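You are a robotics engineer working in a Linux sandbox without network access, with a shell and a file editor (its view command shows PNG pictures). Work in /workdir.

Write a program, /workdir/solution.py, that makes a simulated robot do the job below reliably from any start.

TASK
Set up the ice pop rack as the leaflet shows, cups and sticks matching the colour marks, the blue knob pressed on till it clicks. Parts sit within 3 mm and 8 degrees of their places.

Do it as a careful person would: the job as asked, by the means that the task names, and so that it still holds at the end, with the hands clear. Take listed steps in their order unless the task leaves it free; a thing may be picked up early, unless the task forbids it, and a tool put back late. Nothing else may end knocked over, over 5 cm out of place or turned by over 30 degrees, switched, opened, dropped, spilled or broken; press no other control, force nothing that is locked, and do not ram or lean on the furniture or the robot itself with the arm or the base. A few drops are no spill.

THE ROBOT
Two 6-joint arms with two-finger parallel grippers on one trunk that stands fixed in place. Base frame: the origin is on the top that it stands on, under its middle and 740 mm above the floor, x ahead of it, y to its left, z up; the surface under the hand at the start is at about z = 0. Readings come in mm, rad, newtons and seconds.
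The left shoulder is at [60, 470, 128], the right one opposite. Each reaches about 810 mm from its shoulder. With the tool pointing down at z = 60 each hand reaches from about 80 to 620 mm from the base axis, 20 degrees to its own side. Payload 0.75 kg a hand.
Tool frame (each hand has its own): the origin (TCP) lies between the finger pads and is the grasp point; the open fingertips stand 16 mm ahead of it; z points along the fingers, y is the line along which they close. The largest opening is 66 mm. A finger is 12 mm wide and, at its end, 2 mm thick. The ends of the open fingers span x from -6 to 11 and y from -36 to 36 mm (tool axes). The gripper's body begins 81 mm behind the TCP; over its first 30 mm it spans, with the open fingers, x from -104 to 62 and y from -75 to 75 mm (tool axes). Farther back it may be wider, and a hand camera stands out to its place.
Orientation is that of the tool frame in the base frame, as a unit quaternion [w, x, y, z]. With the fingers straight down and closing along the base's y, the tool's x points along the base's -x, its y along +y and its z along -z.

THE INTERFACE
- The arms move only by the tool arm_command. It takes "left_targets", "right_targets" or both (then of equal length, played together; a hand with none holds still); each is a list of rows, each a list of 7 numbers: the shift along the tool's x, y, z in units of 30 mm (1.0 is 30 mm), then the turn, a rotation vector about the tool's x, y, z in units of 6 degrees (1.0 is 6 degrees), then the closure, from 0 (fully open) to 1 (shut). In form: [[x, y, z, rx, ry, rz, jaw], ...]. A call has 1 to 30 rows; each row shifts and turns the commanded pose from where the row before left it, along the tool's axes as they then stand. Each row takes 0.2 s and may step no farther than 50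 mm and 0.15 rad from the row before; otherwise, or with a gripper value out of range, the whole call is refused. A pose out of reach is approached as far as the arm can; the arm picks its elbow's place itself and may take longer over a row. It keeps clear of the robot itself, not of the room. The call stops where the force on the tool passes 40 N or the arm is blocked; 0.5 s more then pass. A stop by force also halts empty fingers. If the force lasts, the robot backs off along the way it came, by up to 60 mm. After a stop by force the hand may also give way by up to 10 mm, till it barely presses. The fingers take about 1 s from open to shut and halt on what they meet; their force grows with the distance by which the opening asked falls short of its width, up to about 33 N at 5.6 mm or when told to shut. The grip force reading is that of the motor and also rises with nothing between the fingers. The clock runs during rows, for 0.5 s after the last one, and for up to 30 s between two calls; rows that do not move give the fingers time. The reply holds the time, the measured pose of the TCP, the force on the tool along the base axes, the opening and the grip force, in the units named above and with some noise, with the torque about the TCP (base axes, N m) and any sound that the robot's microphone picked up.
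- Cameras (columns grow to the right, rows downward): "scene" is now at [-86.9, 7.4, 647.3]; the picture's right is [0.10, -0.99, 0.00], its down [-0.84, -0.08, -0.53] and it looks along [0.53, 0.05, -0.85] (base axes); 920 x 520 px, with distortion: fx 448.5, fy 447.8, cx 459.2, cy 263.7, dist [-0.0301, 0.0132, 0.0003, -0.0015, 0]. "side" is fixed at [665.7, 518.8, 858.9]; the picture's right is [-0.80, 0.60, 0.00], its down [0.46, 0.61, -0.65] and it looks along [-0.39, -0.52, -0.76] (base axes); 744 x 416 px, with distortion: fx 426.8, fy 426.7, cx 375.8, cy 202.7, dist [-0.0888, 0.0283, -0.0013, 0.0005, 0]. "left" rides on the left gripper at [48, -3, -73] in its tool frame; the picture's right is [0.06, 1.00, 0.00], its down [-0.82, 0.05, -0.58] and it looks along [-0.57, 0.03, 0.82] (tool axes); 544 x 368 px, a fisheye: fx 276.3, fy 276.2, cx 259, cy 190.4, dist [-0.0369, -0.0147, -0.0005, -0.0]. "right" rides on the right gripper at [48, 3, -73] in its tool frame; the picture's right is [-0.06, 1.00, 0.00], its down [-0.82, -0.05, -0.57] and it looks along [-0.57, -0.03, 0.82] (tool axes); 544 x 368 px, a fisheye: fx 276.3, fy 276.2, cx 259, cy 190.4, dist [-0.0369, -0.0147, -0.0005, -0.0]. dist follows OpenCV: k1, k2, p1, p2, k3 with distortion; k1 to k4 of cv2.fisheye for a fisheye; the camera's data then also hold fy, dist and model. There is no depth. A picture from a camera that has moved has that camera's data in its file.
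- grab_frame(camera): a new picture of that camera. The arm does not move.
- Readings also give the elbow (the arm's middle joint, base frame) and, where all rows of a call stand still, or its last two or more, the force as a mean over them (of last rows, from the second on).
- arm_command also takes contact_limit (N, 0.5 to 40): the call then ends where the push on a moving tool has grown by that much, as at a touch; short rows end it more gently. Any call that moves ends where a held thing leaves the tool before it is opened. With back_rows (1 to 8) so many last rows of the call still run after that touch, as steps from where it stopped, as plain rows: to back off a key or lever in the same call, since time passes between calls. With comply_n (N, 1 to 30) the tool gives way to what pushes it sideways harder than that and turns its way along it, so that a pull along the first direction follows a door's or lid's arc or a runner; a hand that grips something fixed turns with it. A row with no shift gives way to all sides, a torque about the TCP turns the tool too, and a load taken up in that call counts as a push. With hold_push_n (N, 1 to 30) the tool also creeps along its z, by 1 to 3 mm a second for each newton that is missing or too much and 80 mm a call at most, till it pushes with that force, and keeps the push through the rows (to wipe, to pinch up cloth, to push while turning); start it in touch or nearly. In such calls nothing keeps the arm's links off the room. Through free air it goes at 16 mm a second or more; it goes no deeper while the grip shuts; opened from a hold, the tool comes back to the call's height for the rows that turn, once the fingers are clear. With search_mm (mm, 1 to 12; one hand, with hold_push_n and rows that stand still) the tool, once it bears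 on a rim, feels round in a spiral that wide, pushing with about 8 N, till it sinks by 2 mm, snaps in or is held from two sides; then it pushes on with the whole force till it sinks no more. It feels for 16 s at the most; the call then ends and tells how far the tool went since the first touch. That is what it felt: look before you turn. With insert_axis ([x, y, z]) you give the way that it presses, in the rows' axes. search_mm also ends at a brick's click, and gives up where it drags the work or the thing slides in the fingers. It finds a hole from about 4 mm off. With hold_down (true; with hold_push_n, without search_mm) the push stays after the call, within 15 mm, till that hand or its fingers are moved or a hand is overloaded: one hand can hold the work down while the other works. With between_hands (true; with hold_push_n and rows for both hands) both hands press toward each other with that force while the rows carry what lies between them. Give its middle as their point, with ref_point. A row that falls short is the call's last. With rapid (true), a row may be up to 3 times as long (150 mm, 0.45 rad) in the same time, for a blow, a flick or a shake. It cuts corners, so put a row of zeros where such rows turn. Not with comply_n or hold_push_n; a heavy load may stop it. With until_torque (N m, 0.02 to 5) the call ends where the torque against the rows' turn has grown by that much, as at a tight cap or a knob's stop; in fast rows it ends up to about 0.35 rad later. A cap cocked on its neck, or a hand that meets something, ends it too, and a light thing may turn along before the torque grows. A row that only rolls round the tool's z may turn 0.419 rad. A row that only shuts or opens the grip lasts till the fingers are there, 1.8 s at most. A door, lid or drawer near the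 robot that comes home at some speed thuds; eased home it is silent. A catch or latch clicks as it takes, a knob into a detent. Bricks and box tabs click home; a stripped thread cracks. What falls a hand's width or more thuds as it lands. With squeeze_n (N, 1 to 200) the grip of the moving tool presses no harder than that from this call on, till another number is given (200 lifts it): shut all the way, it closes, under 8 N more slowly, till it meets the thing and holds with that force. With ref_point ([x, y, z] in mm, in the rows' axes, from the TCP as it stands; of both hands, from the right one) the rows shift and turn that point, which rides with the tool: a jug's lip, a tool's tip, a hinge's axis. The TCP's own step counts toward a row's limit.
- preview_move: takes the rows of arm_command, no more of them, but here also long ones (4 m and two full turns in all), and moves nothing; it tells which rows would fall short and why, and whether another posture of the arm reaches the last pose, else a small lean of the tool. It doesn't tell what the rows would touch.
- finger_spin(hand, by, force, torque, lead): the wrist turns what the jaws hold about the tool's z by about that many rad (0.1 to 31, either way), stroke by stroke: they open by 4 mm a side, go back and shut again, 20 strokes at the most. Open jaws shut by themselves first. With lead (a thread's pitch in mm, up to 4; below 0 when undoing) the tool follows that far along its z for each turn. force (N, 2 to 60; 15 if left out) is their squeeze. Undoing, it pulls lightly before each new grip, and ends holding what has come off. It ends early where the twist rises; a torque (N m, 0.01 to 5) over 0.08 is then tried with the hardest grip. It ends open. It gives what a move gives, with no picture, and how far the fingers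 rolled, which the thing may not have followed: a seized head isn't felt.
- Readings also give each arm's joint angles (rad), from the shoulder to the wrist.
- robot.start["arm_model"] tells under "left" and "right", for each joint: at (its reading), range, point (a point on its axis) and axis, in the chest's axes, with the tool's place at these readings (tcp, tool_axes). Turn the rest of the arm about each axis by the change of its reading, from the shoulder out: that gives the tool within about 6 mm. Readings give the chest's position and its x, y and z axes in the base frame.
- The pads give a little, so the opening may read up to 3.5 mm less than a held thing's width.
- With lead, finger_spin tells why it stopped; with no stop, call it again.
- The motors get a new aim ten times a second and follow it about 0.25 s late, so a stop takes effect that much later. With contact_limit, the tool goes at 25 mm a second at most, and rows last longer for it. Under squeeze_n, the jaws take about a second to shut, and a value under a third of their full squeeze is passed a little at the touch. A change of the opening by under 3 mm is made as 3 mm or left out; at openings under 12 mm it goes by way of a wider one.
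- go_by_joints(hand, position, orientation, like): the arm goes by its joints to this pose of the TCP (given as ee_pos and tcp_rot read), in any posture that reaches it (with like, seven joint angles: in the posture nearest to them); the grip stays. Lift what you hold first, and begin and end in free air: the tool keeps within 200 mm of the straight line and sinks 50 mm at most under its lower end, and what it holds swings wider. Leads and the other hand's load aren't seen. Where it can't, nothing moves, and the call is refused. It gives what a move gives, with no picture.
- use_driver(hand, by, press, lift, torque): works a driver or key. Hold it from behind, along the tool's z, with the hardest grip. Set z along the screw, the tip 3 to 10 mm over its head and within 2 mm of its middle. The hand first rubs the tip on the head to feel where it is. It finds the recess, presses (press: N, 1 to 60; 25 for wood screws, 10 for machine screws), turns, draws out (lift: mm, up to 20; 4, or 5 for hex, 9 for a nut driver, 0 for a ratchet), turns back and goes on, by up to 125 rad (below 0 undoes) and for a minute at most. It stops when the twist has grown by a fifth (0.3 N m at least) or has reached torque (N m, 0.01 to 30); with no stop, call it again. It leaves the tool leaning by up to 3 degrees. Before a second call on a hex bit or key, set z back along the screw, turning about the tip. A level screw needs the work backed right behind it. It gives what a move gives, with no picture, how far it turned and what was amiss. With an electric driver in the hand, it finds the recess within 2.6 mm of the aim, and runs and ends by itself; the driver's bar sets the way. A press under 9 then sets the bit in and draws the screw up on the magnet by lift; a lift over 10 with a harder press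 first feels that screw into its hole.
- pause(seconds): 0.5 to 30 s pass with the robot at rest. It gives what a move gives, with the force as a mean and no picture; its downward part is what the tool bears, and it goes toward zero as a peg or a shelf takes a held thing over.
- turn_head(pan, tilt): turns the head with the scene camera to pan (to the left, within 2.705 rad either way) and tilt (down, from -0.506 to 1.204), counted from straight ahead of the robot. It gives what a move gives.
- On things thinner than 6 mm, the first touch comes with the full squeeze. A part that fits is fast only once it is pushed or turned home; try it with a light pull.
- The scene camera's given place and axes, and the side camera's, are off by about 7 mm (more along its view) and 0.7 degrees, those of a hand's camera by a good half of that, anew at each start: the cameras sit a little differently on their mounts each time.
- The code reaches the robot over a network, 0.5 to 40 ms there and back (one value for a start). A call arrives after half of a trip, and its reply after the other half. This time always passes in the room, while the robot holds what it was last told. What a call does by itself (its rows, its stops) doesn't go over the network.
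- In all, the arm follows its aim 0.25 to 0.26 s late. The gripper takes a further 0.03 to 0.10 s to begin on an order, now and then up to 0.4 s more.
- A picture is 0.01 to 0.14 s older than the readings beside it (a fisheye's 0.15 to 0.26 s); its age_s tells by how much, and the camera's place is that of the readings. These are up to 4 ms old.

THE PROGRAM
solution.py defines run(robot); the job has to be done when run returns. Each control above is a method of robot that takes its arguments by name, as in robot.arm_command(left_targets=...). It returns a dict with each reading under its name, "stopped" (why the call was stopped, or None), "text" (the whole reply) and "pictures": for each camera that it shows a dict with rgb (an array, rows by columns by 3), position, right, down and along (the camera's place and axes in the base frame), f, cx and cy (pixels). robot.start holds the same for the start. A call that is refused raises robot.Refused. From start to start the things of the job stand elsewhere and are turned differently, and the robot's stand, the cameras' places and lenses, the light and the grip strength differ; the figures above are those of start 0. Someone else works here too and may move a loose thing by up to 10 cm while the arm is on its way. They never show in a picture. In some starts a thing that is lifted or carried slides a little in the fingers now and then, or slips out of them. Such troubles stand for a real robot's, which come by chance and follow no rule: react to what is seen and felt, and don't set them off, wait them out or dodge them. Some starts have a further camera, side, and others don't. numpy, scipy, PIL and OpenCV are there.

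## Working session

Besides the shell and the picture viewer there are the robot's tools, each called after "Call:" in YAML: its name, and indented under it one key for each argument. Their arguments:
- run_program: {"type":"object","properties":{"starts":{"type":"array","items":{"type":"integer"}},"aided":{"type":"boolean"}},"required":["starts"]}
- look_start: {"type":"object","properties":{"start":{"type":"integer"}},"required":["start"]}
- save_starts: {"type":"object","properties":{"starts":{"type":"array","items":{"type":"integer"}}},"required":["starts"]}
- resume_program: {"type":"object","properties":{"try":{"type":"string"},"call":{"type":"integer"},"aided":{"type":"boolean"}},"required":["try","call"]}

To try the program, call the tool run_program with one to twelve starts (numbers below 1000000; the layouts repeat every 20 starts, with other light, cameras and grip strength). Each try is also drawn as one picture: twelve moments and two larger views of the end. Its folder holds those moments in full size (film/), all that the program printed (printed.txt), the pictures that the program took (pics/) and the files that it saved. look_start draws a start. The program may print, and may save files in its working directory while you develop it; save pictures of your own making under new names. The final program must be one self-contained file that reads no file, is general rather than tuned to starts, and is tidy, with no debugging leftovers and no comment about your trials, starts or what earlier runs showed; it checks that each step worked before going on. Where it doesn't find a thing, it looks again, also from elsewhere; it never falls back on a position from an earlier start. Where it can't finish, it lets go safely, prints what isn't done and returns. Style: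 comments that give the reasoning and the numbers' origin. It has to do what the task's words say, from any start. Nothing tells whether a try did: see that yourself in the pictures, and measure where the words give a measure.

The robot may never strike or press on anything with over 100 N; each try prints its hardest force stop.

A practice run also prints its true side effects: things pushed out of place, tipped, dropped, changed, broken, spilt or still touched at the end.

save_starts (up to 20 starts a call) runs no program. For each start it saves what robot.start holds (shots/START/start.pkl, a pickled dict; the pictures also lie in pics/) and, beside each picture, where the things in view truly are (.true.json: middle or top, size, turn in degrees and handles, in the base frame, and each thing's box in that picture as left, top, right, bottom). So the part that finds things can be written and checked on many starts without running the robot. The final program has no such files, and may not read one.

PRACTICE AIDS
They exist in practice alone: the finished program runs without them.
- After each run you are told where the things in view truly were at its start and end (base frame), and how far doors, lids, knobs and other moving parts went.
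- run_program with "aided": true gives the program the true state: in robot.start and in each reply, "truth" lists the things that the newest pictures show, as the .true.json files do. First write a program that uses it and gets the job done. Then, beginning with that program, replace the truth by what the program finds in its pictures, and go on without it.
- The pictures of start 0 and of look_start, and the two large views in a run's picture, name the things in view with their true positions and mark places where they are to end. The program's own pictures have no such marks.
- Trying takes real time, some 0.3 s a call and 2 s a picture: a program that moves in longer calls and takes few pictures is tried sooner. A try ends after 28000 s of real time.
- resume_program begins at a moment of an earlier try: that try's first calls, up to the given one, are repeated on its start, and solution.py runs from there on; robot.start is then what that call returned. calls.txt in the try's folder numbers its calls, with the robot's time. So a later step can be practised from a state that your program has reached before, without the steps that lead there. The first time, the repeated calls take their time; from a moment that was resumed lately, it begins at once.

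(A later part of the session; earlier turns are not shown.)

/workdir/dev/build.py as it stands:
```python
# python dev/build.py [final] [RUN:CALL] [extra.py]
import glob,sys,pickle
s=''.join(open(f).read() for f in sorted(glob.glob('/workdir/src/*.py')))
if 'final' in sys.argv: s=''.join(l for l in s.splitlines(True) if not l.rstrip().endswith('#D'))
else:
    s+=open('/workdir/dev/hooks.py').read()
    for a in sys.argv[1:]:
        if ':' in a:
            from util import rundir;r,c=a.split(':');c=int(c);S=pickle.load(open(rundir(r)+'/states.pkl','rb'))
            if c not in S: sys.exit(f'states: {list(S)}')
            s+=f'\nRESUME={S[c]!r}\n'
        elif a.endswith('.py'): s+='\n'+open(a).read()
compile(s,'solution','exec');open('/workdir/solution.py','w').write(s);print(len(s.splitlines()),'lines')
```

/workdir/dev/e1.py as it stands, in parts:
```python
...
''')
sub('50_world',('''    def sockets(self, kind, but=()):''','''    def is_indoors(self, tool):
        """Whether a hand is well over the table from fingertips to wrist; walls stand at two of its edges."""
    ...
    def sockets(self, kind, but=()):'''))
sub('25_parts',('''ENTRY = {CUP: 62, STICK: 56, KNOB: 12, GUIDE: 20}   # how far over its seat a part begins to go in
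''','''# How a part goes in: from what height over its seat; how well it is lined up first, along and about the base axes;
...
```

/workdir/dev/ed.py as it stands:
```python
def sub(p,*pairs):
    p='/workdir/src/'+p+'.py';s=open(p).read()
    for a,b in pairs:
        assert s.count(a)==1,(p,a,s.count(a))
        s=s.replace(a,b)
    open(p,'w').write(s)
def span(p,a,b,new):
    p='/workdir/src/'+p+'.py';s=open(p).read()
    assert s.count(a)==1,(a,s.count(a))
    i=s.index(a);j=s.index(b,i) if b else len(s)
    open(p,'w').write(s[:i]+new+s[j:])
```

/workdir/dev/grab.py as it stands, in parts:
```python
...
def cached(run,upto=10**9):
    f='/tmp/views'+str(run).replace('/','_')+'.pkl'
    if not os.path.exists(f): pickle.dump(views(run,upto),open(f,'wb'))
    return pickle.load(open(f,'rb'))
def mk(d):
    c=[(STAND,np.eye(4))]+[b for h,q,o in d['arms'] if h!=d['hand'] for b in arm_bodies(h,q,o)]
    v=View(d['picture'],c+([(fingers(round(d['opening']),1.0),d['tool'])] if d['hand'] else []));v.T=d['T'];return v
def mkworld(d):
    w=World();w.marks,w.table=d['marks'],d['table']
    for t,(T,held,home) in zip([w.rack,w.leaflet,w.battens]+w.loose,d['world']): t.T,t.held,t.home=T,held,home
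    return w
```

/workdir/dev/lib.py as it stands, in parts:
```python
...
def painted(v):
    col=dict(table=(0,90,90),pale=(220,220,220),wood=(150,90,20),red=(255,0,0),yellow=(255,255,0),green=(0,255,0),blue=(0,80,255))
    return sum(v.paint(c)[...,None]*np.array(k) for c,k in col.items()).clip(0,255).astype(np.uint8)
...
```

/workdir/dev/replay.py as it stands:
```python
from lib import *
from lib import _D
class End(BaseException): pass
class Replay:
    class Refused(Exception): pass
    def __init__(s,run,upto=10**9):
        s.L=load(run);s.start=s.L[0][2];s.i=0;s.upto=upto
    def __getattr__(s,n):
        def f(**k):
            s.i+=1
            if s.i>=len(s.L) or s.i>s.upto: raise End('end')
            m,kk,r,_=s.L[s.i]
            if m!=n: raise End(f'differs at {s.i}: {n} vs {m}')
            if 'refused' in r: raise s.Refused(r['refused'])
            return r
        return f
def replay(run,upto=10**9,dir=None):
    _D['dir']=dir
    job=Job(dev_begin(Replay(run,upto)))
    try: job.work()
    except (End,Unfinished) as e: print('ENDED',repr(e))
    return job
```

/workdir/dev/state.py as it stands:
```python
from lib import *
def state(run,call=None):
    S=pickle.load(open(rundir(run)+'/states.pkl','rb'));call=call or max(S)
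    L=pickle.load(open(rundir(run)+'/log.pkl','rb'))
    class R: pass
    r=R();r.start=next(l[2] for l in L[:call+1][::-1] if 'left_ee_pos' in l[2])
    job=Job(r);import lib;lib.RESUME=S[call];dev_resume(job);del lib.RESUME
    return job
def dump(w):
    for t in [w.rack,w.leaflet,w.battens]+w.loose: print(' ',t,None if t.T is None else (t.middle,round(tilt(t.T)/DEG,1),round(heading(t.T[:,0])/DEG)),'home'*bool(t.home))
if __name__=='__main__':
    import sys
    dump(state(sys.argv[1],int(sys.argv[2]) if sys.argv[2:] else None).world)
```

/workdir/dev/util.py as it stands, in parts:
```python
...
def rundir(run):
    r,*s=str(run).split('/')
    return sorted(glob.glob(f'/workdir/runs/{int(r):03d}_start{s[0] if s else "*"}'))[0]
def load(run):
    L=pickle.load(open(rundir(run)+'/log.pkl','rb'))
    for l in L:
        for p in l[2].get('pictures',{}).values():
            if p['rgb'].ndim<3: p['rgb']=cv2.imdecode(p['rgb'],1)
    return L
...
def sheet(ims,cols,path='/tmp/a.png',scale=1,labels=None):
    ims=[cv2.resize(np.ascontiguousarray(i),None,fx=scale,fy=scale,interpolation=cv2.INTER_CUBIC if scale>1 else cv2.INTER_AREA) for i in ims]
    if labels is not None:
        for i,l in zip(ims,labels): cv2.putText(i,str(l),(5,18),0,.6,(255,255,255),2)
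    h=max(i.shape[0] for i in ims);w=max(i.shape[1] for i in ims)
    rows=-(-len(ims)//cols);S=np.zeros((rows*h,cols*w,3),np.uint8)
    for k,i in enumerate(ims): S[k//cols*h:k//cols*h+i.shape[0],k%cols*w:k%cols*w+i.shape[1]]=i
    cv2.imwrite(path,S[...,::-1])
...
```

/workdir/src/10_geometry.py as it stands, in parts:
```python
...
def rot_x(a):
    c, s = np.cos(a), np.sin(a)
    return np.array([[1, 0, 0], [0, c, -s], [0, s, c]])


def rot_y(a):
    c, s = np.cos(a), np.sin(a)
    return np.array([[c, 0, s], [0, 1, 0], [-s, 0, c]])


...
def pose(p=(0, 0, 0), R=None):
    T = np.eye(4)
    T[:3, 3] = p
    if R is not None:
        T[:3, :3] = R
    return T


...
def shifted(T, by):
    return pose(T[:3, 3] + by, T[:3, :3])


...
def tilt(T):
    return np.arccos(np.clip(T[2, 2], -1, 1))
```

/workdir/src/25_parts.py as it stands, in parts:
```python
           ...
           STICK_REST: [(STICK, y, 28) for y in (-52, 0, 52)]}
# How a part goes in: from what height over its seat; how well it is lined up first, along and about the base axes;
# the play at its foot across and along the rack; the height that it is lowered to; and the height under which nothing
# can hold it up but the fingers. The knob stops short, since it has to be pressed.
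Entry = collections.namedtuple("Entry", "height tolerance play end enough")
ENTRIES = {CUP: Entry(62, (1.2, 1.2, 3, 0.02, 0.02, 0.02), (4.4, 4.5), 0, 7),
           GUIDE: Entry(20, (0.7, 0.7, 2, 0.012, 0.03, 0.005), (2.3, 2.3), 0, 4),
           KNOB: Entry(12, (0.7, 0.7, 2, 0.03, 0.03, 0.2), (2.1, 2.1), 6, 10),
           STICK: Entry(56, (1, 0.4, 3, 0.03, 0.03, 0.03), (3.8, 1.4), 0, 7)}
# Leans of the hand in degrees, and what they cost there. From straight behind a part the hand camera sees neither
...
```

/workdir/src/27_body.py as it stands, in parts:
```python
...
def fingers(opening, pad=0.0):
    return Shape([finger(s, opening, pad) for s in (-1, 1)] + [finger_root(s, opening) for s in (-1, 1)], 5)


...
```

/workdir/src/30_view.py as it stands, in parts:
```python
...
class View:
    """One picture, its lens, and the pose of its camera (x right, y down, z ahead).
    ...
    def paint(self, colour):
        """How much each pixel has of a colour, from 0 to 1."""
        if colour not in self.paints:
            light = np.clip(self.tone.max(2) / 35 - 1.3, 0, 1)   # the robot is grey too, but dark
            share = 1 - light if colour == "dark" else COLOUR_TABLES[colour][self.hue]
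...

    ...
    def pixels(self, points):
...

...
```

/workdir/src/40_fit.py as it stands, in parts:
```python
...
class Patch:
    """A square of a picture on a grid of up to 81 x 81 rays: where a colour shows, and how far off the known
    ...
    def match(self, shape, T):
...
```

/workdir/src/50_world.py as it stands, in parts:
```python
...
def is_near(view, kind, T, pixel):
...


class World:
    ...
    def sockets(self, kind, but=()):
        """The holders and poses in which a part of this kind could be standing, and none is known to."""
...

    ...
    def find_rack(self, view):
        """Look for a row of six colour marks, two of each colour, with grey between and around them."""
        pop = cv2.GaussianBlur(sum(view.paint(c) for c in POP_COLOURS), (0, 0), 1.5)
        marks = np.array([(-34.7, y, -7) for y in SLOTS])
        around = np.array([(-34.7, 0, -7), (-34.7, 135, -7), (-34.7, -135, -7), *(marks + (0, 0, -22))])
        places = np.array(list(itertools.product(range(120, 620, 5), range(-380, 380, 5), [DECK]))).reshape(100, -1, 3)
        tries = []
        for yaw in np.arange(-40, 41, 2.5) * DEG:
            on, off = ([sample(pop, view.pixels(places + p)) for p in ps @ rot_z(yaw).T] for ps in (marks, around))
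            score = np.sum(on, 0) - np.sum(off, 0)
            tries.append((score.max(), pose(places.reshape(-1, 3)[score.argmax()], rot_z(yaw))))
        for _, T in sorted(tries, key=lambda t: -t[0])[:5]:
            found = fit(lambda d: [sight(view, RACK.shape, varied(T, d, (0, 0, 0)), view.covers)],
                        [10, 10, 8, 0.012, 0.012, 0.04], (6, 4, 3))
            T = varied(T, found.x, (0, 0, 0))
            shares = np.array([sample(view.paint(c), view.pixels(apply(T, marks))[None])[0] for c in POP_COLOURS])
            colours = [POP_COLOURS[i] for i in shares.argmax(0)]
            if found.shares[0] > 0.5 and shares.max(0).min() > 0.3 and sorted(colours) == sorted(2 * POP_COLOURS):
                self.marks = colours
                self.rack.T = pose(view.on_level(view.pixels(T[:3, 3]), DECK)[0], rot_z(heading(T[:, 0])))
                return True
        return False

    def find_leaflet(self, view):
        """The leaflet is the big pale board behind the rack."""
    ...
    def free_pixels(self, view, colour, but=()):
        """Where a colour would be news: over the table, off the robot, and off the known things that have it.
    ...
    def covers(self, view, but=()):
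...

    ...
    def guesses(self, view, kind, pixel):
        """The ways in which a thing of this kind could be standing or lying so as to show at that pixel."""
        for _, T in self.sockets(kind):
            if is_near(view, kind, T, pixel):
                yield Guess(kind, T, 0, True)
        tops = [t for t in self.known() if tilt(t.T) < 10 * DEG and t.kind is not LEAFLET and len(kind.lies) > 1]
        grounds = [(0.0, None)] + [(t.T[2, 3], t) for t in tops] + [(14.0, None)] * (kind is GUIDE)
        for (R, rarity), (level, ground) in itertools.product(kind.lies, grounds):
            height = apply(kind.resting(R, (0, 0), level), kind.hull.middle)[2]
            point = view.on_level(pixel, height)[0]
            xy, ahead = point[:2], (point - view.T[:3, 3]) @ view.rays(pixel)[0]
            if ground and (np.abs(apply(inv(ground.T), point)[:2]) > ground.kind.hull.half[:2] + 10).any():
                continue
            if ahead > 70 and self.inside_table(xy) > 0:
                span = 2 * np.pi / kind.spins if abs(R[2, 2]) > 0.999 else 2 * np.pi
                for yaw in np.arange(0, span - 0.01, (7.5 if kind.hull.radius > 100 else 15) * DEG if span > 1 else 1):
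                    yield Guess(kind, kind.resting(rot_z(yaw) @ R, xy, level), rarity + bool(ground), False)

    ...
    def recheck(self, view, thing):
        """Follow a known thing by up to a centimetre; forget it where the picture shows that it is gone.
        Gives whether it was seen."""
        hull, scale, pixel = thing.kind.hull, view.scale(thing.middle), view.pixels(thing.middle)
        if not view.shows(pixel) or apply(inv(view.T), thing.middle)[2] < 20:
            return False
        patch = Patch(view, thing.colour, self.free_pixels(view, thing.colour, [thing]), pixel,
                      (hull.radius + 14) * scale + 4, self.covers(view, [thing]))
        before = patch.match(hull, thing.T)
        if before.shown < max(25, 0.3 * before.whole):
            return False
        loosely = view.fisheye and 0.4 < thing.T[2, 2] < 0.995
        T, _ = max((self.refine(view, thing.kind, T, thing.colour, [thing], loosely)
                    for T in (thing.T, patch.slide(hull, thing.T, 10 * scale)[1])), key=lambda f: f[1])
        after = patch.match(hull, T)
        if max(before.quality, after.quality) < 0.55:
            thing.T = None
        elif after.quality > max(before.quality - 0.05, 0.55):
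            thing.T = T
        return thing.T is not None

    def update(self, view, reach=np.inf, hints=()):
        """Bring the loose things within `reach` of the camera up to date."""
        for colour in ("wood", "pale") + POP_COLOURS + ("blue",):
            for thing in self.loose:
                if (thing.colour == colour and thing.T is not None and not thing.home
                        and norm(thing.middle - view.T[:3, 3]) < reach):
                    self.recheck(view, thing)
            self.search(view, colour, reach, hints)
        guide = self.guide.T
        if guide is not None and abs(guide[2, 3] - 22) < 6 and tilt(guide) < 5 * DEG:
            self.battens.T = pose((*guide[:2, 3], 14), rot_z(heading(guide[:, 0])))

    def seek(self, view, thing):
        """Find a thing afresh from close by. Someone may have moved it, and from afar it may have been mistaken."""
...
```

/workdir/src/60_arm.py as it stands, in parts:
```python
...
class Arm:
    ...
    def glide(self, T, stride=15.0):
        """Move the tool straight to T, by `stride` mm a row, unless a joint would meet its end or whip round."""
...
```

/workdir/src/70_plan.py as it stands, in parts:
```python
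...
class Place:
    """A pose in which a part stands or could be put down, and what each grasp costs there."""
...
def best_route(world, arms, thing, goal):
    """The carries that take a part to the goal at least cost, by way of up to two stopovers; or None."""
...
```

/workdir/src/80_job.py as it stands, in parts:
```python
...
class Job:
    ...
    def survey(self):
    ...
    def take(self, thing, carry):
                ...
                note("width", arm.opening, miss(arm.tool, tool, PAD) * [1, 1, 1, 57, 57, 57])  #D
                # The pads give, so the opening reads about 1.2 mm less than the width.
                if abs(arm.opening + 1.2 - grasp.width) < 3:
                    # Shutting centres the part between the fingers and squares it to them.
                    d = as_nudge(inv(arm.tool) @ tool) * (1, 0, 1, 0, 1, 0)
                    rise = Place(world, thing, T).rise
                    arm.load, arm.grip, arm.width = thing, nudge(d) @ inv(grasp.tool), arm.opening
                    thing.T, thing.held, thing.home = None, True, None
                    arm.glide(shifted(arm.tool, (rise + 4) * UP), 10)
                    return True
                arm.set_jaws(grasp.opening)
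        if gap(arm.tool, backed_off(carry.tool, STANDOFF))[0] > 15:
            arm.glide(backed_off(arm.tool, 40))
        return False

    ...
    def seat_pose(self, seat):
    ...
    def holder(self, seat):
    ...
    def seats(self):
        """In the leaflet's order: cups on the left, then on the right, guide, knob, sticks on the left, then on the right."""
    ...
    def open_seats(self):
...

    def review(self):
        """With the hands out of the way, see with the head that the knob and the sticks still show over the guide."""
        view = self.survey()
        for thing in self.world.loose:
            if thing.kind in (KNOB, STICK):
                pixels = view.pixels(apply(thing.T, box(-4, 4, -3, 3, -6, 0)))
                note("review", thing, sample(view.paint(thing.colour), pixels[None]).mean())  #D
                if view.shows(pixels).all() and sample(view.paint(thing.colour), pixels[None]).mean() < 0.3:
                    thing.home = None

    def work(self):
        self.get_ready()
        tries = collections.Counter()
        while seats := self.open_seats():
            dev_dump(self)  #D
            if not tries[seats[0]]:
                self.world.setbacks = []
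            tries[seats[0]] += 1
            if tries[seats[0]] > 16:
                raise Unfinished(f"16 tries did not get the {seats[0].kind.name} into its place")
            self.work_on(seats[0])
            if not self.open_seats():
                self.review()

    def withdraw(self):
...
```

```bash
cd /workdir; cat > dev/_e.py <<'E'
from ed import *
sub('25_parts',
('''# How a part goes in: from what height over its seat; how well it is lined up first, along and about the base axes;
# the play at its foot across and along the rack; the height that it is lowered to; and the height under which nothing
# can hold it up but the fingers. The knob stops short, since it has to be pressed.''',
'''# A stick can also jam partway into a slot, aslant. These are such poses, turned about the slot's middle, in the seat's frame.
JAMMED = [pose((0, 0, -32), rot_y(across * DEG) @ rot_x(along * DEG)) @ pose((0, 0, 32 + out))
          for out, leans in ((18, (-9, 9)), (32, (-9, 9)), (45, (-25, -12, 12, 25))) for across in leans for along in (-8, 8)]
# How a part goes in: from what height over its seat; how well it is lined up first, along and about the base axes;
# the play at its foot across and along the rack; the height that it is lowered to; and the height under which nothing
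# can hold it up but the fingers. A part that is pressed on its seat may jump in the fingers, so it is let go just over it.'''),
('(4.4, 4.5), 0, 7)','(4.4, 4.5), 2, 7)'),('(2.3, 2.3), 0, 4)','(2.3, 2.3), 1.5, 4.5)'),('(3.8, 1.4), 0, 7)','(3.8, 1.4), 3, 8)'))
sub('50_world',
('''        for _, T in self.sockets(kind):
            if is_near(view, kind, T, pixel):
                yield Guess(kind, T, 0, True)
''','''        for _, seat in self.sockets(kind):
            for T, rarity in [(seat, 0)] + [(seat @ jam, 3) for jam in JAMMED if kind is STICK]:
                if is_near(view, kind, T, pixel):
                    yield Guess(kind, T, rarity, True)
'''),
('''        """Follow a known thing by up to a centimetre; forget it where the picture shows that it is gone.
        Gives whether it was seen."""''','''        """Follow a known thing by up to a centimetre; forget it where the picture shows that it is gone."""'''),
('''< 20:
            return False
        patch''','''< 20:
            return
        patch'''),
('''            return False
        loosely = view''','''            return
        if thing.home:
            if before.quality < 0.55:
                thing.T = thing.home = None
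            return
        loosely = view'''),
('''            thing.T = T
        return thing.T is not None
''','''            thing.T = T
'''),
('''        """Bring the loose things within `reach` of the camera up to date."""''',
'''        """Bring the loose things within `reach` of the camera up to date. Whether parts are still in their seats
        is left to the head: from close by, a few mm of the arm's own error would look like a part out of place."""'''),
('''                if (thing.colour == colour and thing.T is not None and not thing.home
                        and norm(thing.middle - view.T[:3, 3]) < reach):''',
'''                if (thing.colour == colour and thing.T is not None and norm(thing.middle - view.T[:3, 3]) < reach
                        and not (thing.home and (view.fisheye or thing is self.guide))):'''))
span('80_job','    def review(self):','    def work(self):','')
sub('80_job',
('''            if not self.open_seats():
                self.review()
''','''            # At the end of each step the head sees, with the hands out of the way, that all its parts are still there.
            if all(seat.kind is not seats[0].kind for seat in self.open_seats()):
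                self.survey()
'''),
('''                    arm.glide(shifted(arm.tool, (rise + 4) * UP), 10)
''','''                    # A stick that is jammed aslant in a slot comes out along its own length.
                    way = T[:3, 2] / T[2, 2] if thing.kind is STICK and 0.8 < T[2, 2] < 0.99 else UP
                    arm.glide(shifted(arm.tool, (rise + 4) * way), 10)
'''))
E
dev/py _e.py; grep -n "recheck" src/*; cat > dev/_t.py <<'E'
from state import *
import time
d='/workdir/runs/019_start40';job=state('19/40');w=job.world
L=pickle.load(open(d+'/log.pkl','rb'))
p=L[-1][2]['pictures']['scene'];p['rgb']=cv2.imdecode(p['rgb'],1)
v=View(p,[(STAND,np.eye(4))]);v.T=v.T@job.head_error
for s in job.open_seats():
    t=next(t for t in w.loose if (t.kind,t.colour)==s[:2] and not t.home);t.home=s;t.T=job.seat_pose(s)
t0=time.time();w.update(v);print(time.time()-t0);dump(w)
s=job.open_seats()[0];t=next(t for t in w.loose if (t.kind,t.colour)==s[:2] and not t.home)
r=best_route(w,job.arms,t,Place(w,t,job.seat_pose(s),w.guide))
print([(c.arm.hand,c.grasp.width,round(c.grasp.lean/DEG),c.cost) for c in r or []])
from grab import *
V=cached('19/40')
for n in (508,520,568,612):
    d=V[n];v=mk(d);w=mkworld(d);t=next(t for t in w.pops if t.kind is STICK and t.colour=='red' and t.home);t.home=None
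    t0=time.time();w.seek(v,t);print(n,time.time()-t0,t.T is not None and (t.middle,tilt(t.T)/DEG,t.T[:3,2]))
E
dev/py _t.py
```

```text
src/50_world.py:243:    def recheck(self, view, thing):
src/50_world.py:273:                    self.recheck(view, thing)
src/80_job.py:198:                world.recheck(view, thing)
1.0077180862426758
  the rack (array([324.92, -51.25,  53.  ]), np.float64(0.0), 0) 
  the leaflet (array([616.37, -95.97, 136.85]), np.float64(1.2), -4) 
  the battens (array([ 169.83, -122.08,    7.  ]), np.float64(0.0), -2) 
  the cup rest (array([216.42, 254.57,  31.6 ]), np.float64(0.2), 0) 
  the stick rest (array([ 263.23, -329.96,   31.03]), np.float64(0.2), 3) 
  the cup rest (array([330.15, 253.51,  32.99]), np.float64(0.1), 180) 
  the stick rest (array([ 393.27, -323.48,   32.48]), np.float64(0.3), 16) 
  the guide (array([324.92, -51.25,  90.  ]), np.float64(0.0), 0) home
  the red cup (array([325.12,  56.75,  49.  ]), np.float64(0.0), 0) home
  the yellow cup (array([325.05,  18.75,  49.  ]), np.float64(0.0), 0) home
  the green cup (array([324.98, -19.25,  49.  ]), np.float64(0.0), 0) home
  the red cup (array([ 324.72, -159.25,   49.  ]), np.float64(0.0), 0) home
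  the yellow cup (array([324.86, -83.25,  49.  ]), np.float64(0.0), 0) home
  the green cup (array([ 324.79, -121.25,   49.  ]), np.float64(0.0), 0) home
  the red stick (array([ 324.72, -159.25,   80.  ]), np.float64(0.0), 0) home
  the yellow stick (array([324.86, -83.25,  80.  ]), np.float64(0.0), 0) home
  the green stick (array([324.98, -19.25,  80.  ]), np.float64(0.0), 0) home
  the red stick (array([340.13,  49.75, 122.12]), np.float64(28.7), 2) 
  the yellow stick (array([325.05,  18.75,  80.  ]), np.float64(0.0), 0) home
  the green stick (array([ 324.79, -121.25,   80.  ]), np.float64(0.0), 0) home
  the knob (array([324.92, -51.25, 107.  ]), np.float64(0.0), 0) home
[('left', 24, 30, np.float64(1.5062038412642718))]
508 0.4240279197692871 (array([336.56,  51.42, 123.49]), np.float64(25.027751824855304), array([ 0.36, -0.22,  0.91]))
520 0.34970688819885254 False
568 0.570831298828125 False
612 1.0281319618225098 False
```

```bash
cd /workdir; cat dev/t_survey.py | head -40; (dev/py t_survey.py 0 1 2 3 4 5 6 7 8 9 > /tmp/s1.txt &); dev/py t_survey.py 10 11 12 13 14 15 16 17 18 19 > /tmp/s2.txt; sleep 15; cut -c1-260 /tmp/s1.txt /tmp/s2.txt; grep -c survey runs/01[4689]*/notes.txt | tr '\n' ' '
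```

```text
import sys,time
from lib import *
NAMES={'ice pop cup':'cup','ice pop stick':'stick','lock knob':'knob','stick guide':'guide','cup rest':'cup rest','stick rest':'stick rest'}
def compare(w,T,tol=14):
    out=[];used=set()
    for t in T:
        k=next((v for n,v in NAMES.items() if t['name'].endswith(n)),None)
        if k is None: continue
        c=[x for x in w.loose if x.kind.name==k and x.T is not None and (k not in('cup','stick') or t['name'].startswith(x.colour))]
        x=min(c,key=lambda x:norm(x.middle-t['centre']),default=None)
        if x is None or norm(x.middle-t['centre'])>40: out.append(f"MISS {t['name']} {t['centre']}");continue
        used.add(x);dy=wrap(heading(x.T[:,1])-t['yaw']*DEG,np.pi)/DEG;dt=tilt(x.T)/DEG-t['tilt']
        if norm(x.middle-t['centre'])>tol or (abs(dy)>10 and k!='knob' and not t['tilt']) or abs(dt)>6: out.append(f"off {t['name']} {np.round(x.middle-t['centre'])} yaw {dy:.0f} tilt {tilt(x.T)/DEG:.0f}/{t['tilt']}")
    out+=[f"EXTRA {x} {np.round(x.middle)}" for x in w.loose if x.T is not None and x not in used and 'rest' not in x.kind.name]
    out+=[f"no {x}" for x in w.rests if x.T is None]
    return out
def draw(w,v,scale=1.5,crop=None): return overlay([sight(v,t.kind.shape,t.T,w.covers(v,[t]),None) for t in w.known()],scale,crop=crop)
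if __name__=='__main__':
  ims=[]
  for i in map(int,sys.argv[1:]):
    t0=time.time();s=start(i);w=World()
    v=View(s['pictures']['scene'],[(STAND,np.eye(4))]+[b for h in SIDES for b in arm_bodies(h,joints_read(h,s),66)])
    w.find_table(v);ok=w.find_rack(v)
    if not ok: print(i,'NO RACK');continue
    ok=w.find_leaflet(v);t1=time.time()
    if not ok: print(i,'NO LEAFLET');continue
    w.update(v)
    ys=np.arange(-1000,1000,5.);xs=np.arange(-300,1300,5.);a=ys[w.inside_table(np.c_[ys*0+400,ys])>0];b=xs[w.inside_table(np.c_[xs,xs*0-200])>0]
    print(i,''.join(c[0] for c in w.marks),np.round(w.rack.T[:2,3]),round(heading(w.rack.T[:,0])/DEG,1),'leaf',np.round(w.leaflet.T[:2,3]),round(heading(w.leaflet.T[:,0])/DEG),'table',a[0],a[-1],b[0],b[-1],f'{t1-t0:.1f}+{time.time()-t1:.1f}s',*compare(w,truth(i),22),sep=' ; ',flush=True)
    ims.append(draw(w,v,1.5,(150,50,820,450)))
  sheet(ims[:4],2)
0 ; rygygr ; [324. -55.] ; -0.5 ; leaf ; [514. -89.] ; -5 ; table ; -740.0 ; 590.0 ; -35.0 ; 760.0 ; 0.6+3.9s
1 ; rygygr ; [378. -49.] ; -0.3 ; leaf ; [555. -29.] ; 5 ; table ; -975.0 ; 650.0 ; -70.0 ; 970.0 ; 0.6+4.0s ; off green ice pop stick [-9.  6. 13.] yaw -1 tilt 17/0 ; off red ice pop stick [24. -7. 26.] yaw -4 tilt 90/0
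2 ; rygygr ; [399. -40.] ; 0.5 ; leaf ; [605. -21.] ; -8 ; table ; -735.0 ; 675.0 ; -50.0 ; 850.0 ; 0.7+4.6s ; off yellow ice pop stick [13. 13. 17.] yaw 1 tilt 13/0 ; off green ice pop cup [22. 16. -0.] yaw 3 tilt 0/0 ; off yellow ice pop cup [15. 19. -0.] ya
3 ; rygygr ; [372.  37.] ; -0.6 ; leaf ; [535.  50.] ; 4 ; table ; -675.0 ; 780.0 ; -85.0 ; 815.0 ; 0.6+4.1s ; off red ice pop stick [-11. -19.   2.] yaw 0 tilt 0/0 ; off yellow ice pop stick [-18. -14.  16.] yaw -9 tilt 10/0 ; MISS green ice pop stick [521.0,
4 ; rygygr ; [324.   6.] ; 0.1 ; leaf ; [503. -14.] ; -8 ; table ; -685.0 ; 720.0 ; -115.0 ; 775.0 ; 0.6+4.6s
5 ; rygygr ; [371. -42.] ; -0.2 ; leaf ; [564. -85.] ; -6 ; table ; -705.0 ; 640.0 ; -60.0 ; 795.0 ; 0.6+4.6s ; off yellow ice pop stick [-14.  19.   0.] yaw -3 tilt 0/0 ; off green ice pop cup [ 0. -3. -0.] yaw 13 tilt 0/0 ; MISS yellow ice pop cup [586.0, 21
6 ; rygygr ; [391. -40.] ; 0.3 ; leaf ; [571.  55.] ; -11 ; table ; -735.0 ; 660.0 ; -55.0 ; 805.0 ; 0.6+4.3s ; off red ice pop cup [17. 13. -0.] yaw -11 tilt 0/0 ; off yellow ice pop stick [-0. 12. 18.] yaw 2 tilt 16/0 ; MISS red ice pop stick [449.0, -316.0,
7 ; rygygr ; [ 329. -100.] ; -0.2 ; leaf ; [ 504. -122.] ; 3 ; table ; -800.0 ; 595.0 ; -120.0 ; 780.0 ; 0.6+3.9s ; off green ice pop stick [-5.  4. 13.] yaw -1 tilt 18/0 ; off red ice pop stick [-5.  3. 14.] yaw -3 tilt 16/0
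8 ; rygygr ; [371. -49.] ; -0.0 ; leaf ; [553. -49.] ; 6 ; table ; -750.0 ; 645.0 ; -75.0 ; 815.0 ; 0.6+4.8s ; MISS yellow ice pop cup [448.0, 422.0, 37.0]
9 ; rygygr ; [386. -52.] ; 0.5 ; leaf ; [ 528. -139.] ; -6 ; table ; -760.0 ; 625.0 ; -60.0 ; 840.0 ; 0.6+4.4s
10 ; rygygr ; [370. -43.] ; 0.4 ; leaf ; [472.  12.] ; 0 ; table ; -740.0 ; 655.0 ; -80.0 ; 810.0 ; 0.6+3.8s ; MISS yellow ice pop stick [426.0, -296.0, 48.0] ; off red ice pop stick [-12.   7.  13.] yaw -0 tilt 17/0 ; EXTRA the yellow stick [ 399. -278.   86.
11 ; rygygr ; [370. -52.] ; -0.5 ; leaf ; [ 530. -121.] ; -2 ; table ; -755.0 ; 640.0 ; -80.0 ; 775.0 ; 0.6+4.5s
12 ; rygygr ; [388. -50.] ; -0.2 ; leaf ; [559.  30.] ; -5 ; table ; -750.0 ; 635.0 ; -60.0 ; 840.0 ; 0.7+4.5s ; MISS red ice pop stick [506.0, -330.0, 48.0]
13 ; rygygr ; [ 383. -149.] ; -0.3 ; leaf ; [ 555. -233.] ; -2 ; table ; -840.0 ; 535.0 ; -60.0 ; 835.0 ; 0.6+4.4s
14 ; rygygr ; [331.  50.] ; -0.6 ; leaf ; [516.  63.] ; 7 ; table ; -640.0 ; 755.0 ; -95.0 ; 775.0 ; 0.6+4.2s
15 ; rygygr ; [384.  59.] ; -0.1 ; leaf ; [581.  79.] ; 4 ; table ; -635.0 ; 825.0 ; -65.0 ; 820.0 ; 0.6+4.5s ; MISS red ice pop stick [506.0, -261.0, 48.0]
16 ; rygygr ; [393.  42.] ; -0.7 ; leaf ; [582.  71.] ; 10 ; table ; -660.0 ; 745.0 ; -60.0 ; 845.0 ; 0.6+4.4s ; MISS yellow ice pop stick [540.0, -176.0, 48.0] ; off yellow ice pop cup [24. -3.  0.] yaw -8 tilt 0/0 ; MISS red ice pop stick [543.0, -228.0, 48.
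17 ; rygygr ; [311.  -1.] ; 0.2 ; leaf ; [499.  65.] ; 9 ; table ; -685.0 ; 690.0 ; -95.0 ; 745.0 ; 0.6+4.4s ; off red ice pop cup [-22.  -4.  -0.] yaw 3 tilt 0/0 ; off yellow ice pop cup [-22.  -6.  -0.] yaw -1 tilt 0/0 ; off green ice pop cup [-23.  -6.  -0.
18 ; rygygr ; [385.  51.] ; -0.4 ; leaf ; [555.  68.] ; 0 ; table ; -650.0 ; 765.0 ; -15.0 ; 835.0 ; 0.6+4.7s
19 ; rygygr ; [381.  12.] ; 0.8 ; leaf ; [569. -45.] ; -1 ; table ; -675.0 ; 715.0 ; -60.0 ; 825.0 ; 0.6+4.4s
runs/014_start10/notes.txt:1 runs/014_start11/notes.txt:2 runs/014_start12/notes.txt:1 runs/014_start14/notes.txt:2 runs/014_start16/notes.txt:2 runs/014_start17/notes.txt:1 runs/014_start18/notes.txt:2 runs/014_start19/notes.txt:2 runs/014_start2/notes.txt:2 runs/014_start3/notes.txt:4 runs/014_start8/notes.txt:2 runs/014_start9/notes.txt:2 runs/016_start20/notes.txt:3 runs/016_start21/notes.txt:2 runs/016_start23/notes.txt:2 runs/016_start24/notes.txt:2 runs/016_start26/notes.txt:2 runs/016_start29/notes.txt:2 runs/016_start30/notes.txt:3 runs/016_start32/notes.txt:2 runs/016_start33/notes.txt:2 runs/016_start35/notes.txt:2 runs/016_start37/notes.txt:2 runs/016_start38/notes.txt:2 runs/018_start15/notes.txt:1 runs/018_start17/notes.txt:13 runs/018_start4/notes.txt:11 runs/018_start8/notes.txt:13 runs/019_start40/notes.txt:2 runs/019_start41/notes.txt:2 runs/019_start42/notes.txt:2 runs/019_start43/notes.txt:3 runs/019_start44/notes.txt:3 runs/019_start45/notes.txt:2 runs/019_start47/notes.txt:2 runs/019_start51/notes.txt:2 runs/019_start54/notes.txt:2 runs/019_start56/notes.txt:2 runs/019_start58/notes.txt:2 runs/019_start59/notes.txt:2 
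```

```bash
cd /workdir; cat > dev/_e.py <<'E'
from ed import *
sub('50_world',
('''        for _, seat in self.sockets(kind):
            for T, rarity in [(seat, 0)] + [(seat @ jam, 3) for jam in JAMMED if kind is STICK]:
''','''        for holder, seat in self.sockets(kind):
            # From the head, a rest's place is too unsure to tell a jammed stick from one that stands in it.
            jams = JAMMED if kind is STICK and (view.fisheye or holder.home) else []
            for T, rarity in [(seat, 0)] + [(seat @ jam, 3) for jam in jams]:
'''))
E
dev/py _e.py; (dev/py t_survey.py 1 2 3 5 6 > /tmp/s1.txt &); dev/py t_survey.py 7 10 12 15 16 > /tmp/s2.txt; sleep 5; cut -d';' -f1,14- /tmp/s1.txt /tmp/s2.txt | cut -c1-300
cat > dev/t_seated.py <<'E'
# do head pictures in mid-run lose seated parts?
from grab import *
for run in sys.argv[1:]:
    V=cached(run)
    for n,d in sorted(V.items()):
        if d['caller']=='survey':
            v=mk(d);w=mkworld(d);out=[]
            for t in w.loose:
                if t.home and t.kind is not GUIDE:
                    hull,scale,pixel=t.kind.hull,v.scale(t.middle),v.pixels(t.middle)
                    m=Patch(v,t.colour,w.free_pixels(v,t.colour,[t]),pixel,(hull.radius+14)*scale+4,w.covers(v,[t])).match(hull,t.T)
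                    if m.shown>.3*m.whole: out.append(f'{t.kind.name[0]}{m.quality:.2f}/{m.shown/m.whole:.1f}')
            print(run,n,*out)
E
(dev/py t_seated.py 16/20 19/43 > /tmp/s1.txt &) ; dev/py t_seated.py 18/8; sleep 30; cat /tmp/s1.txt
```

```text
1 ; off red ice pop stick [24. -7. 26.] yaw -4 tilt 90/0
2 ; MISS yellow ice pop stick [480.0, -240.0, 48.0] ; off green ice pop cup [22. 16. -0.] yaw 3 tilt 0/0 ; off yellow ice pop cup [15. 19. -0.] yaw 2 tilt 1/0 ; off green ice pop stick [22.  9.  0.] yaw 3 tilt 0/0 ; off red ice pop cup [21. 12.  0.] yaw 2 tilt 0/0 ; MISS red ice pop stick [470.0, -2
3 ; off red ice pop stick [-11. -19.   2.] yaw 0 tilt 0/0 ; MISS green ice pop stick [521.0, -304.0, 48.0] ; MISS red ice pop stick [534.0, -254.0, 48.0]
5 ; off yellow ice pop stick [-14.  19.   0.] yaw -3 tilt 0/0 ; off green ice pop cup [ 0. -3. -0.] yaw 13 tilt 0/0 ; MISS yellow ice pop cup [586.0, 212.0, 37.0] ; off green ice pop stick [-13.  23.  -0.] yaw -3 tilt 0/0 ; off red ice pop stick [-14.  22.  -0.] yaw -2 tilt 0/0 ; off lock knob [-10.
6 ; off red ice pop cup [17. 13. -0.] yaw -11 tilt 0/0 ; MISS red ice pop stick [449.0, -316.0, 48.0] ; MISS lock knob [565.0, -378.0, 13.0] ; EXTRA the red stick [ 488. -319.   74.]
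7 
10 
12 ; MISS red ice pop stick [506.0, -330.0, 48.0]
15 ; MISS red ice pop stick [506.0, -261.0, 48.0]
16 ; MISS yellow ice pop stick [540.0, -176.0, 48.0] ; off yellow ice pop cup [24. -3.  0.] yaw -8 tilt 0/0 ; MISS red ice pop stick [543.0, -228.0, 48.0] ; EXTRA the red stick [ 587. -248.   74.]Traceback (most recent call last):
  File "/workdir/dev/t_seated.py", line 4, in <module>
    V=cached(run)
  File "/workdir/dev/grab.py", line 22, in cached
    if not os.path.exists(f): pickle.dump(views(run,upto),open(f,'wb'))
                                          ~~~~~^^^^^^^^^^
  File "/workdir/dev/grab.py", line 15, in views
    job=G['Job'](G['dev_begin'](Replay(run,upto)))
                                ~~~~~~^^^^^^^^^^
  File "/workdir/dev/replay.py", line 7, in __init__
    s.L=load(run);s.start=s.L[0][2];s.i=0;s.upto=upto
        ~~~~^^^^^
  File "/workdir/dev/util.py", line 6, in load
    L=pickle.load(open(rundir(run)+'/log.pkl','rb'))
                  ~~~~^^^^^^^^^^^^^^^^^^^^^^^^^^^^^
FileNotFoundError: [Errno 2] No such file or directory: '/workdir/runs/018_start8/log.pkl'
```

```bash
cd /workdir; cat /tmp/s1.txt; ls -la runs/*/log.pkl | awk '{print $5,$9}' | tail -32 | tr '\n' ' '; df -h /workdir | tail -1; du -sh runs; python dev/build.py 19/40:612
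```

```text
35529529 runs/014_start19/log.pkl 40492192 runs/014_start2/log.pkl 36220775 runs/014_start3/log.pkl 32992896 runs/014_start8/log.pkl 31782913 runs/014_start9/log.pkl 1039732 runs/015_start16/log.pkl 25647017 runs/016_start20/log.pkl 30245181 runs/016_start21/log.pkl 33837860 runs/016_start23/log.pkl 30101219 runs/016_start24/log.pkl 29184218 runs/016_start26/log.pkl 25127320 runs/016_start29/log.pkl 33743530 runs/016_start30/log.pkl 28081589 runs/016_start32/log.pkl 26097835 runs/016_start33/log.pkl 28545234 runs/016_start35/log.pkl 29989039 runs/016_start37/log.pkl 32993721 runs/016_start38/log.pkl 32458300 runs/017_start21/log.pkl 5657361 runs/018_start15/log.pkl 37037602 runs/019_start40/log.pkl 27343554 runs/019_start41/log.pkl 30215327 runs/019_start42/log.pkl 34025195 runs/019_start43/log.pkl 31223363 runs/019_start44/log.pkl 25545348 runs/019_start45/log.pkl 27251137 runs/019_start47/log.pkl 27931575 runs/019_start51/log.pkl 30342770 runs/019_start54/log.pkl 31178678 runs/019_start56/log.pkl 31196733 runs/019_start58/log.pkl 31327680 runs/019_start59/log.pkl /dev/vda        252G  3.7G   78G   5% /
1.9G	runs
2179 lines
```

Call:
resume_program:
  try: "019_start40"
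  call: 612

```text
start 40: the program ran to its end; ended at 920 s after 67 calls; force stops 0; side effects: none; picture: runs/021_start40/film.png
truly, at the start (base frame, mm): red ice pop cup middle [451.0, 313.0, 37.0], turned -137.0 degrees; red ice pop stick middle [272.0, -384.0, 48.0], turned -85.0 degrees; yellow ice pop cup middle [302.0, 429.0, 37.0], turned -114.0 degrees; yellow ice pop stick middle [386.0, -274.0, 48.0], turned -74.0 degrees; green ice pop cup middle [188.0, 78.0, 37.0], turned -176.0 degrees; green ice pop stick middle [264.0, -280.0, 48.0], turned -85.0 degrees; yellow ice pop cup middle [441.0, 155.0, 37.0], turned -13.0 degrees; yellow ice pop stick middle [268.0, -332.0, 48.0], turned -85.0 degrees; green ice pop cup middle [75.0, 130.0, 37.0], turned 174.0 degrees; green ice pop stick middle [415.0, -374.0, 48.0], turned -74.0 degrees; red ice pop cup middle [426.0, -13.0, 37.0], turned 140.0 degrees; red ice pop stick middle [401.0, -324.0, 48.0], turned -74.0 degrees; stick guide middle [174.0, -119.0, 18.0], turned -91.0 degrees; lock knob middle [406.0, -128.0, 13.0], turned -142.0 degrees; cup rest middle [335.0, 255.0, 33.0], turned -90.0 degrees; stick rest middle [268.0, -332.0, 31.0], turned -85.0 degrees
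truly, at the end (base frame, mm): red ice pop cup middle [330.0, 58.0, 49.0], turned 90.0 degrees; red ice pop stick middle [330.0, -158.0, 80.0], turned -90.0 degrees; yellow ice pop cup middle [331.0, 19.0, 49.0], turned 90.0 degrees; yellow ice pop stick middle [330.0, 21.0, 80.0], turned -88.0 degrees; green ice pop cup middle [329.0, -121.0, 49.0], turned 89.0 degrees; green ice pop stick middle [330.0, -17.0, 80.0], turned -90.0 degrees; yellow ice pop cup middle [330.0, -81.0, 49.0], turned -90.0 degrees; yellow ice pop stick middle [331.0, -81.0, 80.0], turned -90.0 degrees; green ice pop cup middle [331.0, -19.0, 49.0], turned 90.0 degrees; green ice pop stick middle [330.0, -119.0, 80.0], turned -90.0 degrees; red ice pop cup middle [330.0, -159.0, 49.0], turned 90.0 degrees; red ice pop stick middle [331.0, 59.0, 80.0], turned -89.0 degrees; stick guide middle [331.0, -49.0, 90.0], turned -90.0 degrees; lock knob middle [330.0, -50.0, 108.0], turned 106.0 degrees; stick rest middle [269.0, -329.0, 31.0], turned -86.0 degrees; stick rest middle [401.0, -323.0, 31.0], turned -74.0 degrees
The rack is set up.
```

```bash
cd /workdir; cat /tmp/s1.txt; cat > dev/_t.py <<'E'
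from util import *
fs=['019_start43/v0236_hover.jpg','019_start44/v0404_hover.jpg','019_start44/v0406_near.jpg','019_start45/v0166_hover.jpg']
sheet([cv2.imread('/workdir/runs/'+f)[...,::-1] for f in fs],2,scale=.75,labels=fs)
E
dev/py _t.py
```

```text
16/20 219 c0.95/0.8 c0.89/0.8 c0.95/0.8 c0.88/0.8 c0.97/0.8
16/20 498 s0.98/0.8 s0.93/0.8 s0.96/0.8 s0.97/0.7 s0.95/0.8 s0.97/0.8 k0.98/1.0
19/43 238 c0.93/0.7 c0.86/0.8 c0.97/0.8 c0.86/0.8 c0.92/0.8 c0.95/0.8
19/43 561 s0.95/0.8 s0.92/0.8 s0.92/0.8 s0.93/0.8 s0.86/0.8 s0.94/0.9 k0.98/1.0
```

View /tmp/a.png

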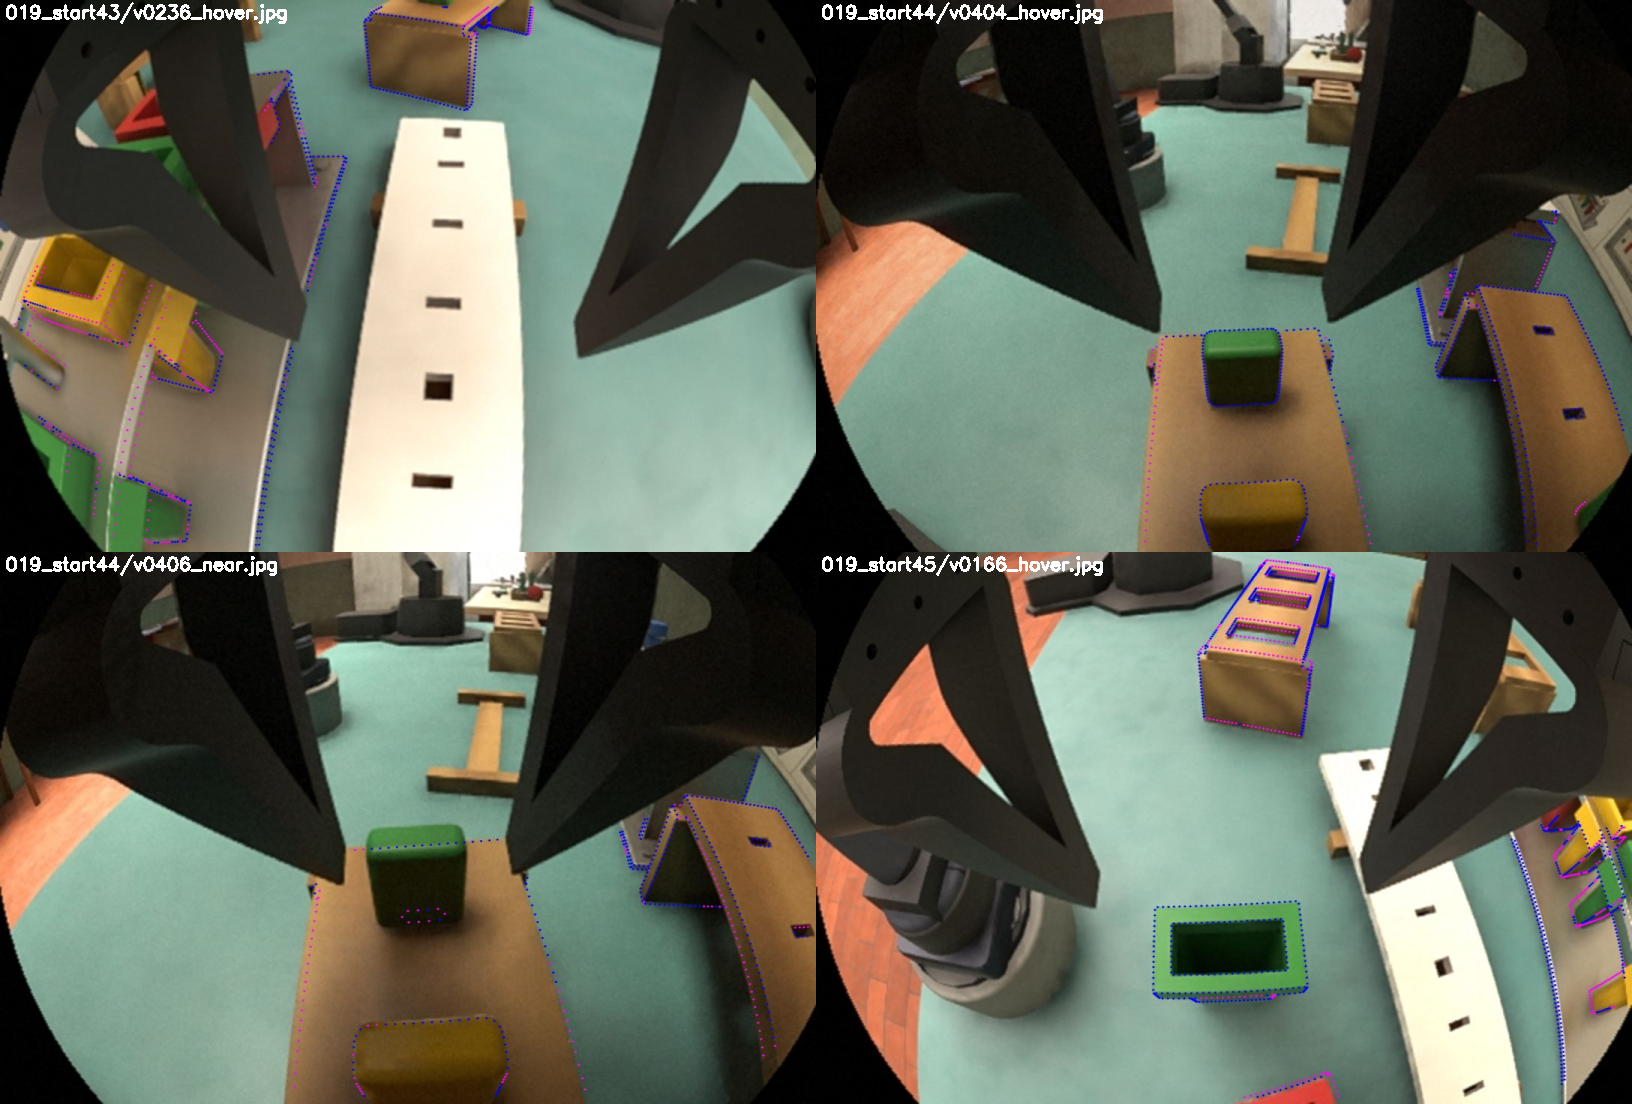

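```bash
cd /workdir; cat > dev/_t.py <<'E'
from lib import *
ims=[]
for run,n,pts in (('19/43',236,[(430,260),(430,340),(430,430),(430,520),(380,520)]),('19/44',406,[(420,290),(420,320),(420,345),(420,360),(430,520)]),('19/45',166,[(560,230),(600,330),(640,440),(670,520)])):
    L=pickle.load(open(rundir(run)+'/log.pkl','rb'));p=L[n][2]['pictures'];p=p[list(p)[0]];p['rgb']=cv2.imdecode(p['rgb'],1)
    v=View(p)
    for x,y in pts:
        u,w=543-int(x/1.5),367-int(y/1.5)
        print(run,v.tone[w,u].round(),[round((int(h[w,u])-64)*.04,2) for h in v.hue],{c:round(float(v.paint(c)[w,u]),2) for c in COLOURS if v.paint(c)[w,u]>.1})
    ims+=[v.rgb[::-1,::-1],painted(v)[::-1,::-1]]
sheet(ims,2)
E
dev/py _t.py
```

```text
19/43 [251. 230. 203.] [-0.16, -0.08] {'pale': 0.96}
19/43 [246. 224. 197.] [-0.16, -0.08] {'pale': 0.96}
19/43 [254. 241. 215.] [-0.2, -0.08] {'pale': 0.91}
19/43 [255. 255. 244.] [-0.24, 0.0] {'table': 0.11, 'pale': 0.87}
19/43 [255. 255. 231.] [-0.24, -0.08] {'table': 0.27, 'pale': 0.72}
19/44 [ 73. 129.  63.] [-0.76, -0.6] {'green': 1.0}
19/44 [24. 25.  6.] [-0.2, -0.92] {'yellow': 0.69, 'green': 0.3}
19/44 [24. 23.  5.] [-0.12, -0.88] {'yellow': 0.98}
19/44 [22. 22.  5.] [-0.16, -0.92] {'yellow': 0.91}
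19/44 [81. 55.  6.] [0.12, -1.6] {'yellow': 1.0}
19/45 [254. 255. 253.] [-0.28, 0.04] {'table': 0.2, 'pale': 0.7}
19/45 [255. 255. 243.] [-0.28, 0.0] {'table': 0.28, 'pale': 0.68}
19/45 [255. 255. 232.] [-0.28, -0.04] {'table': 0.41, 'pale': 0.57}
19/45 [255. 255. 225.] [-0.28, -0.08] {'table': 0.59, 'pale': 0.4}
```

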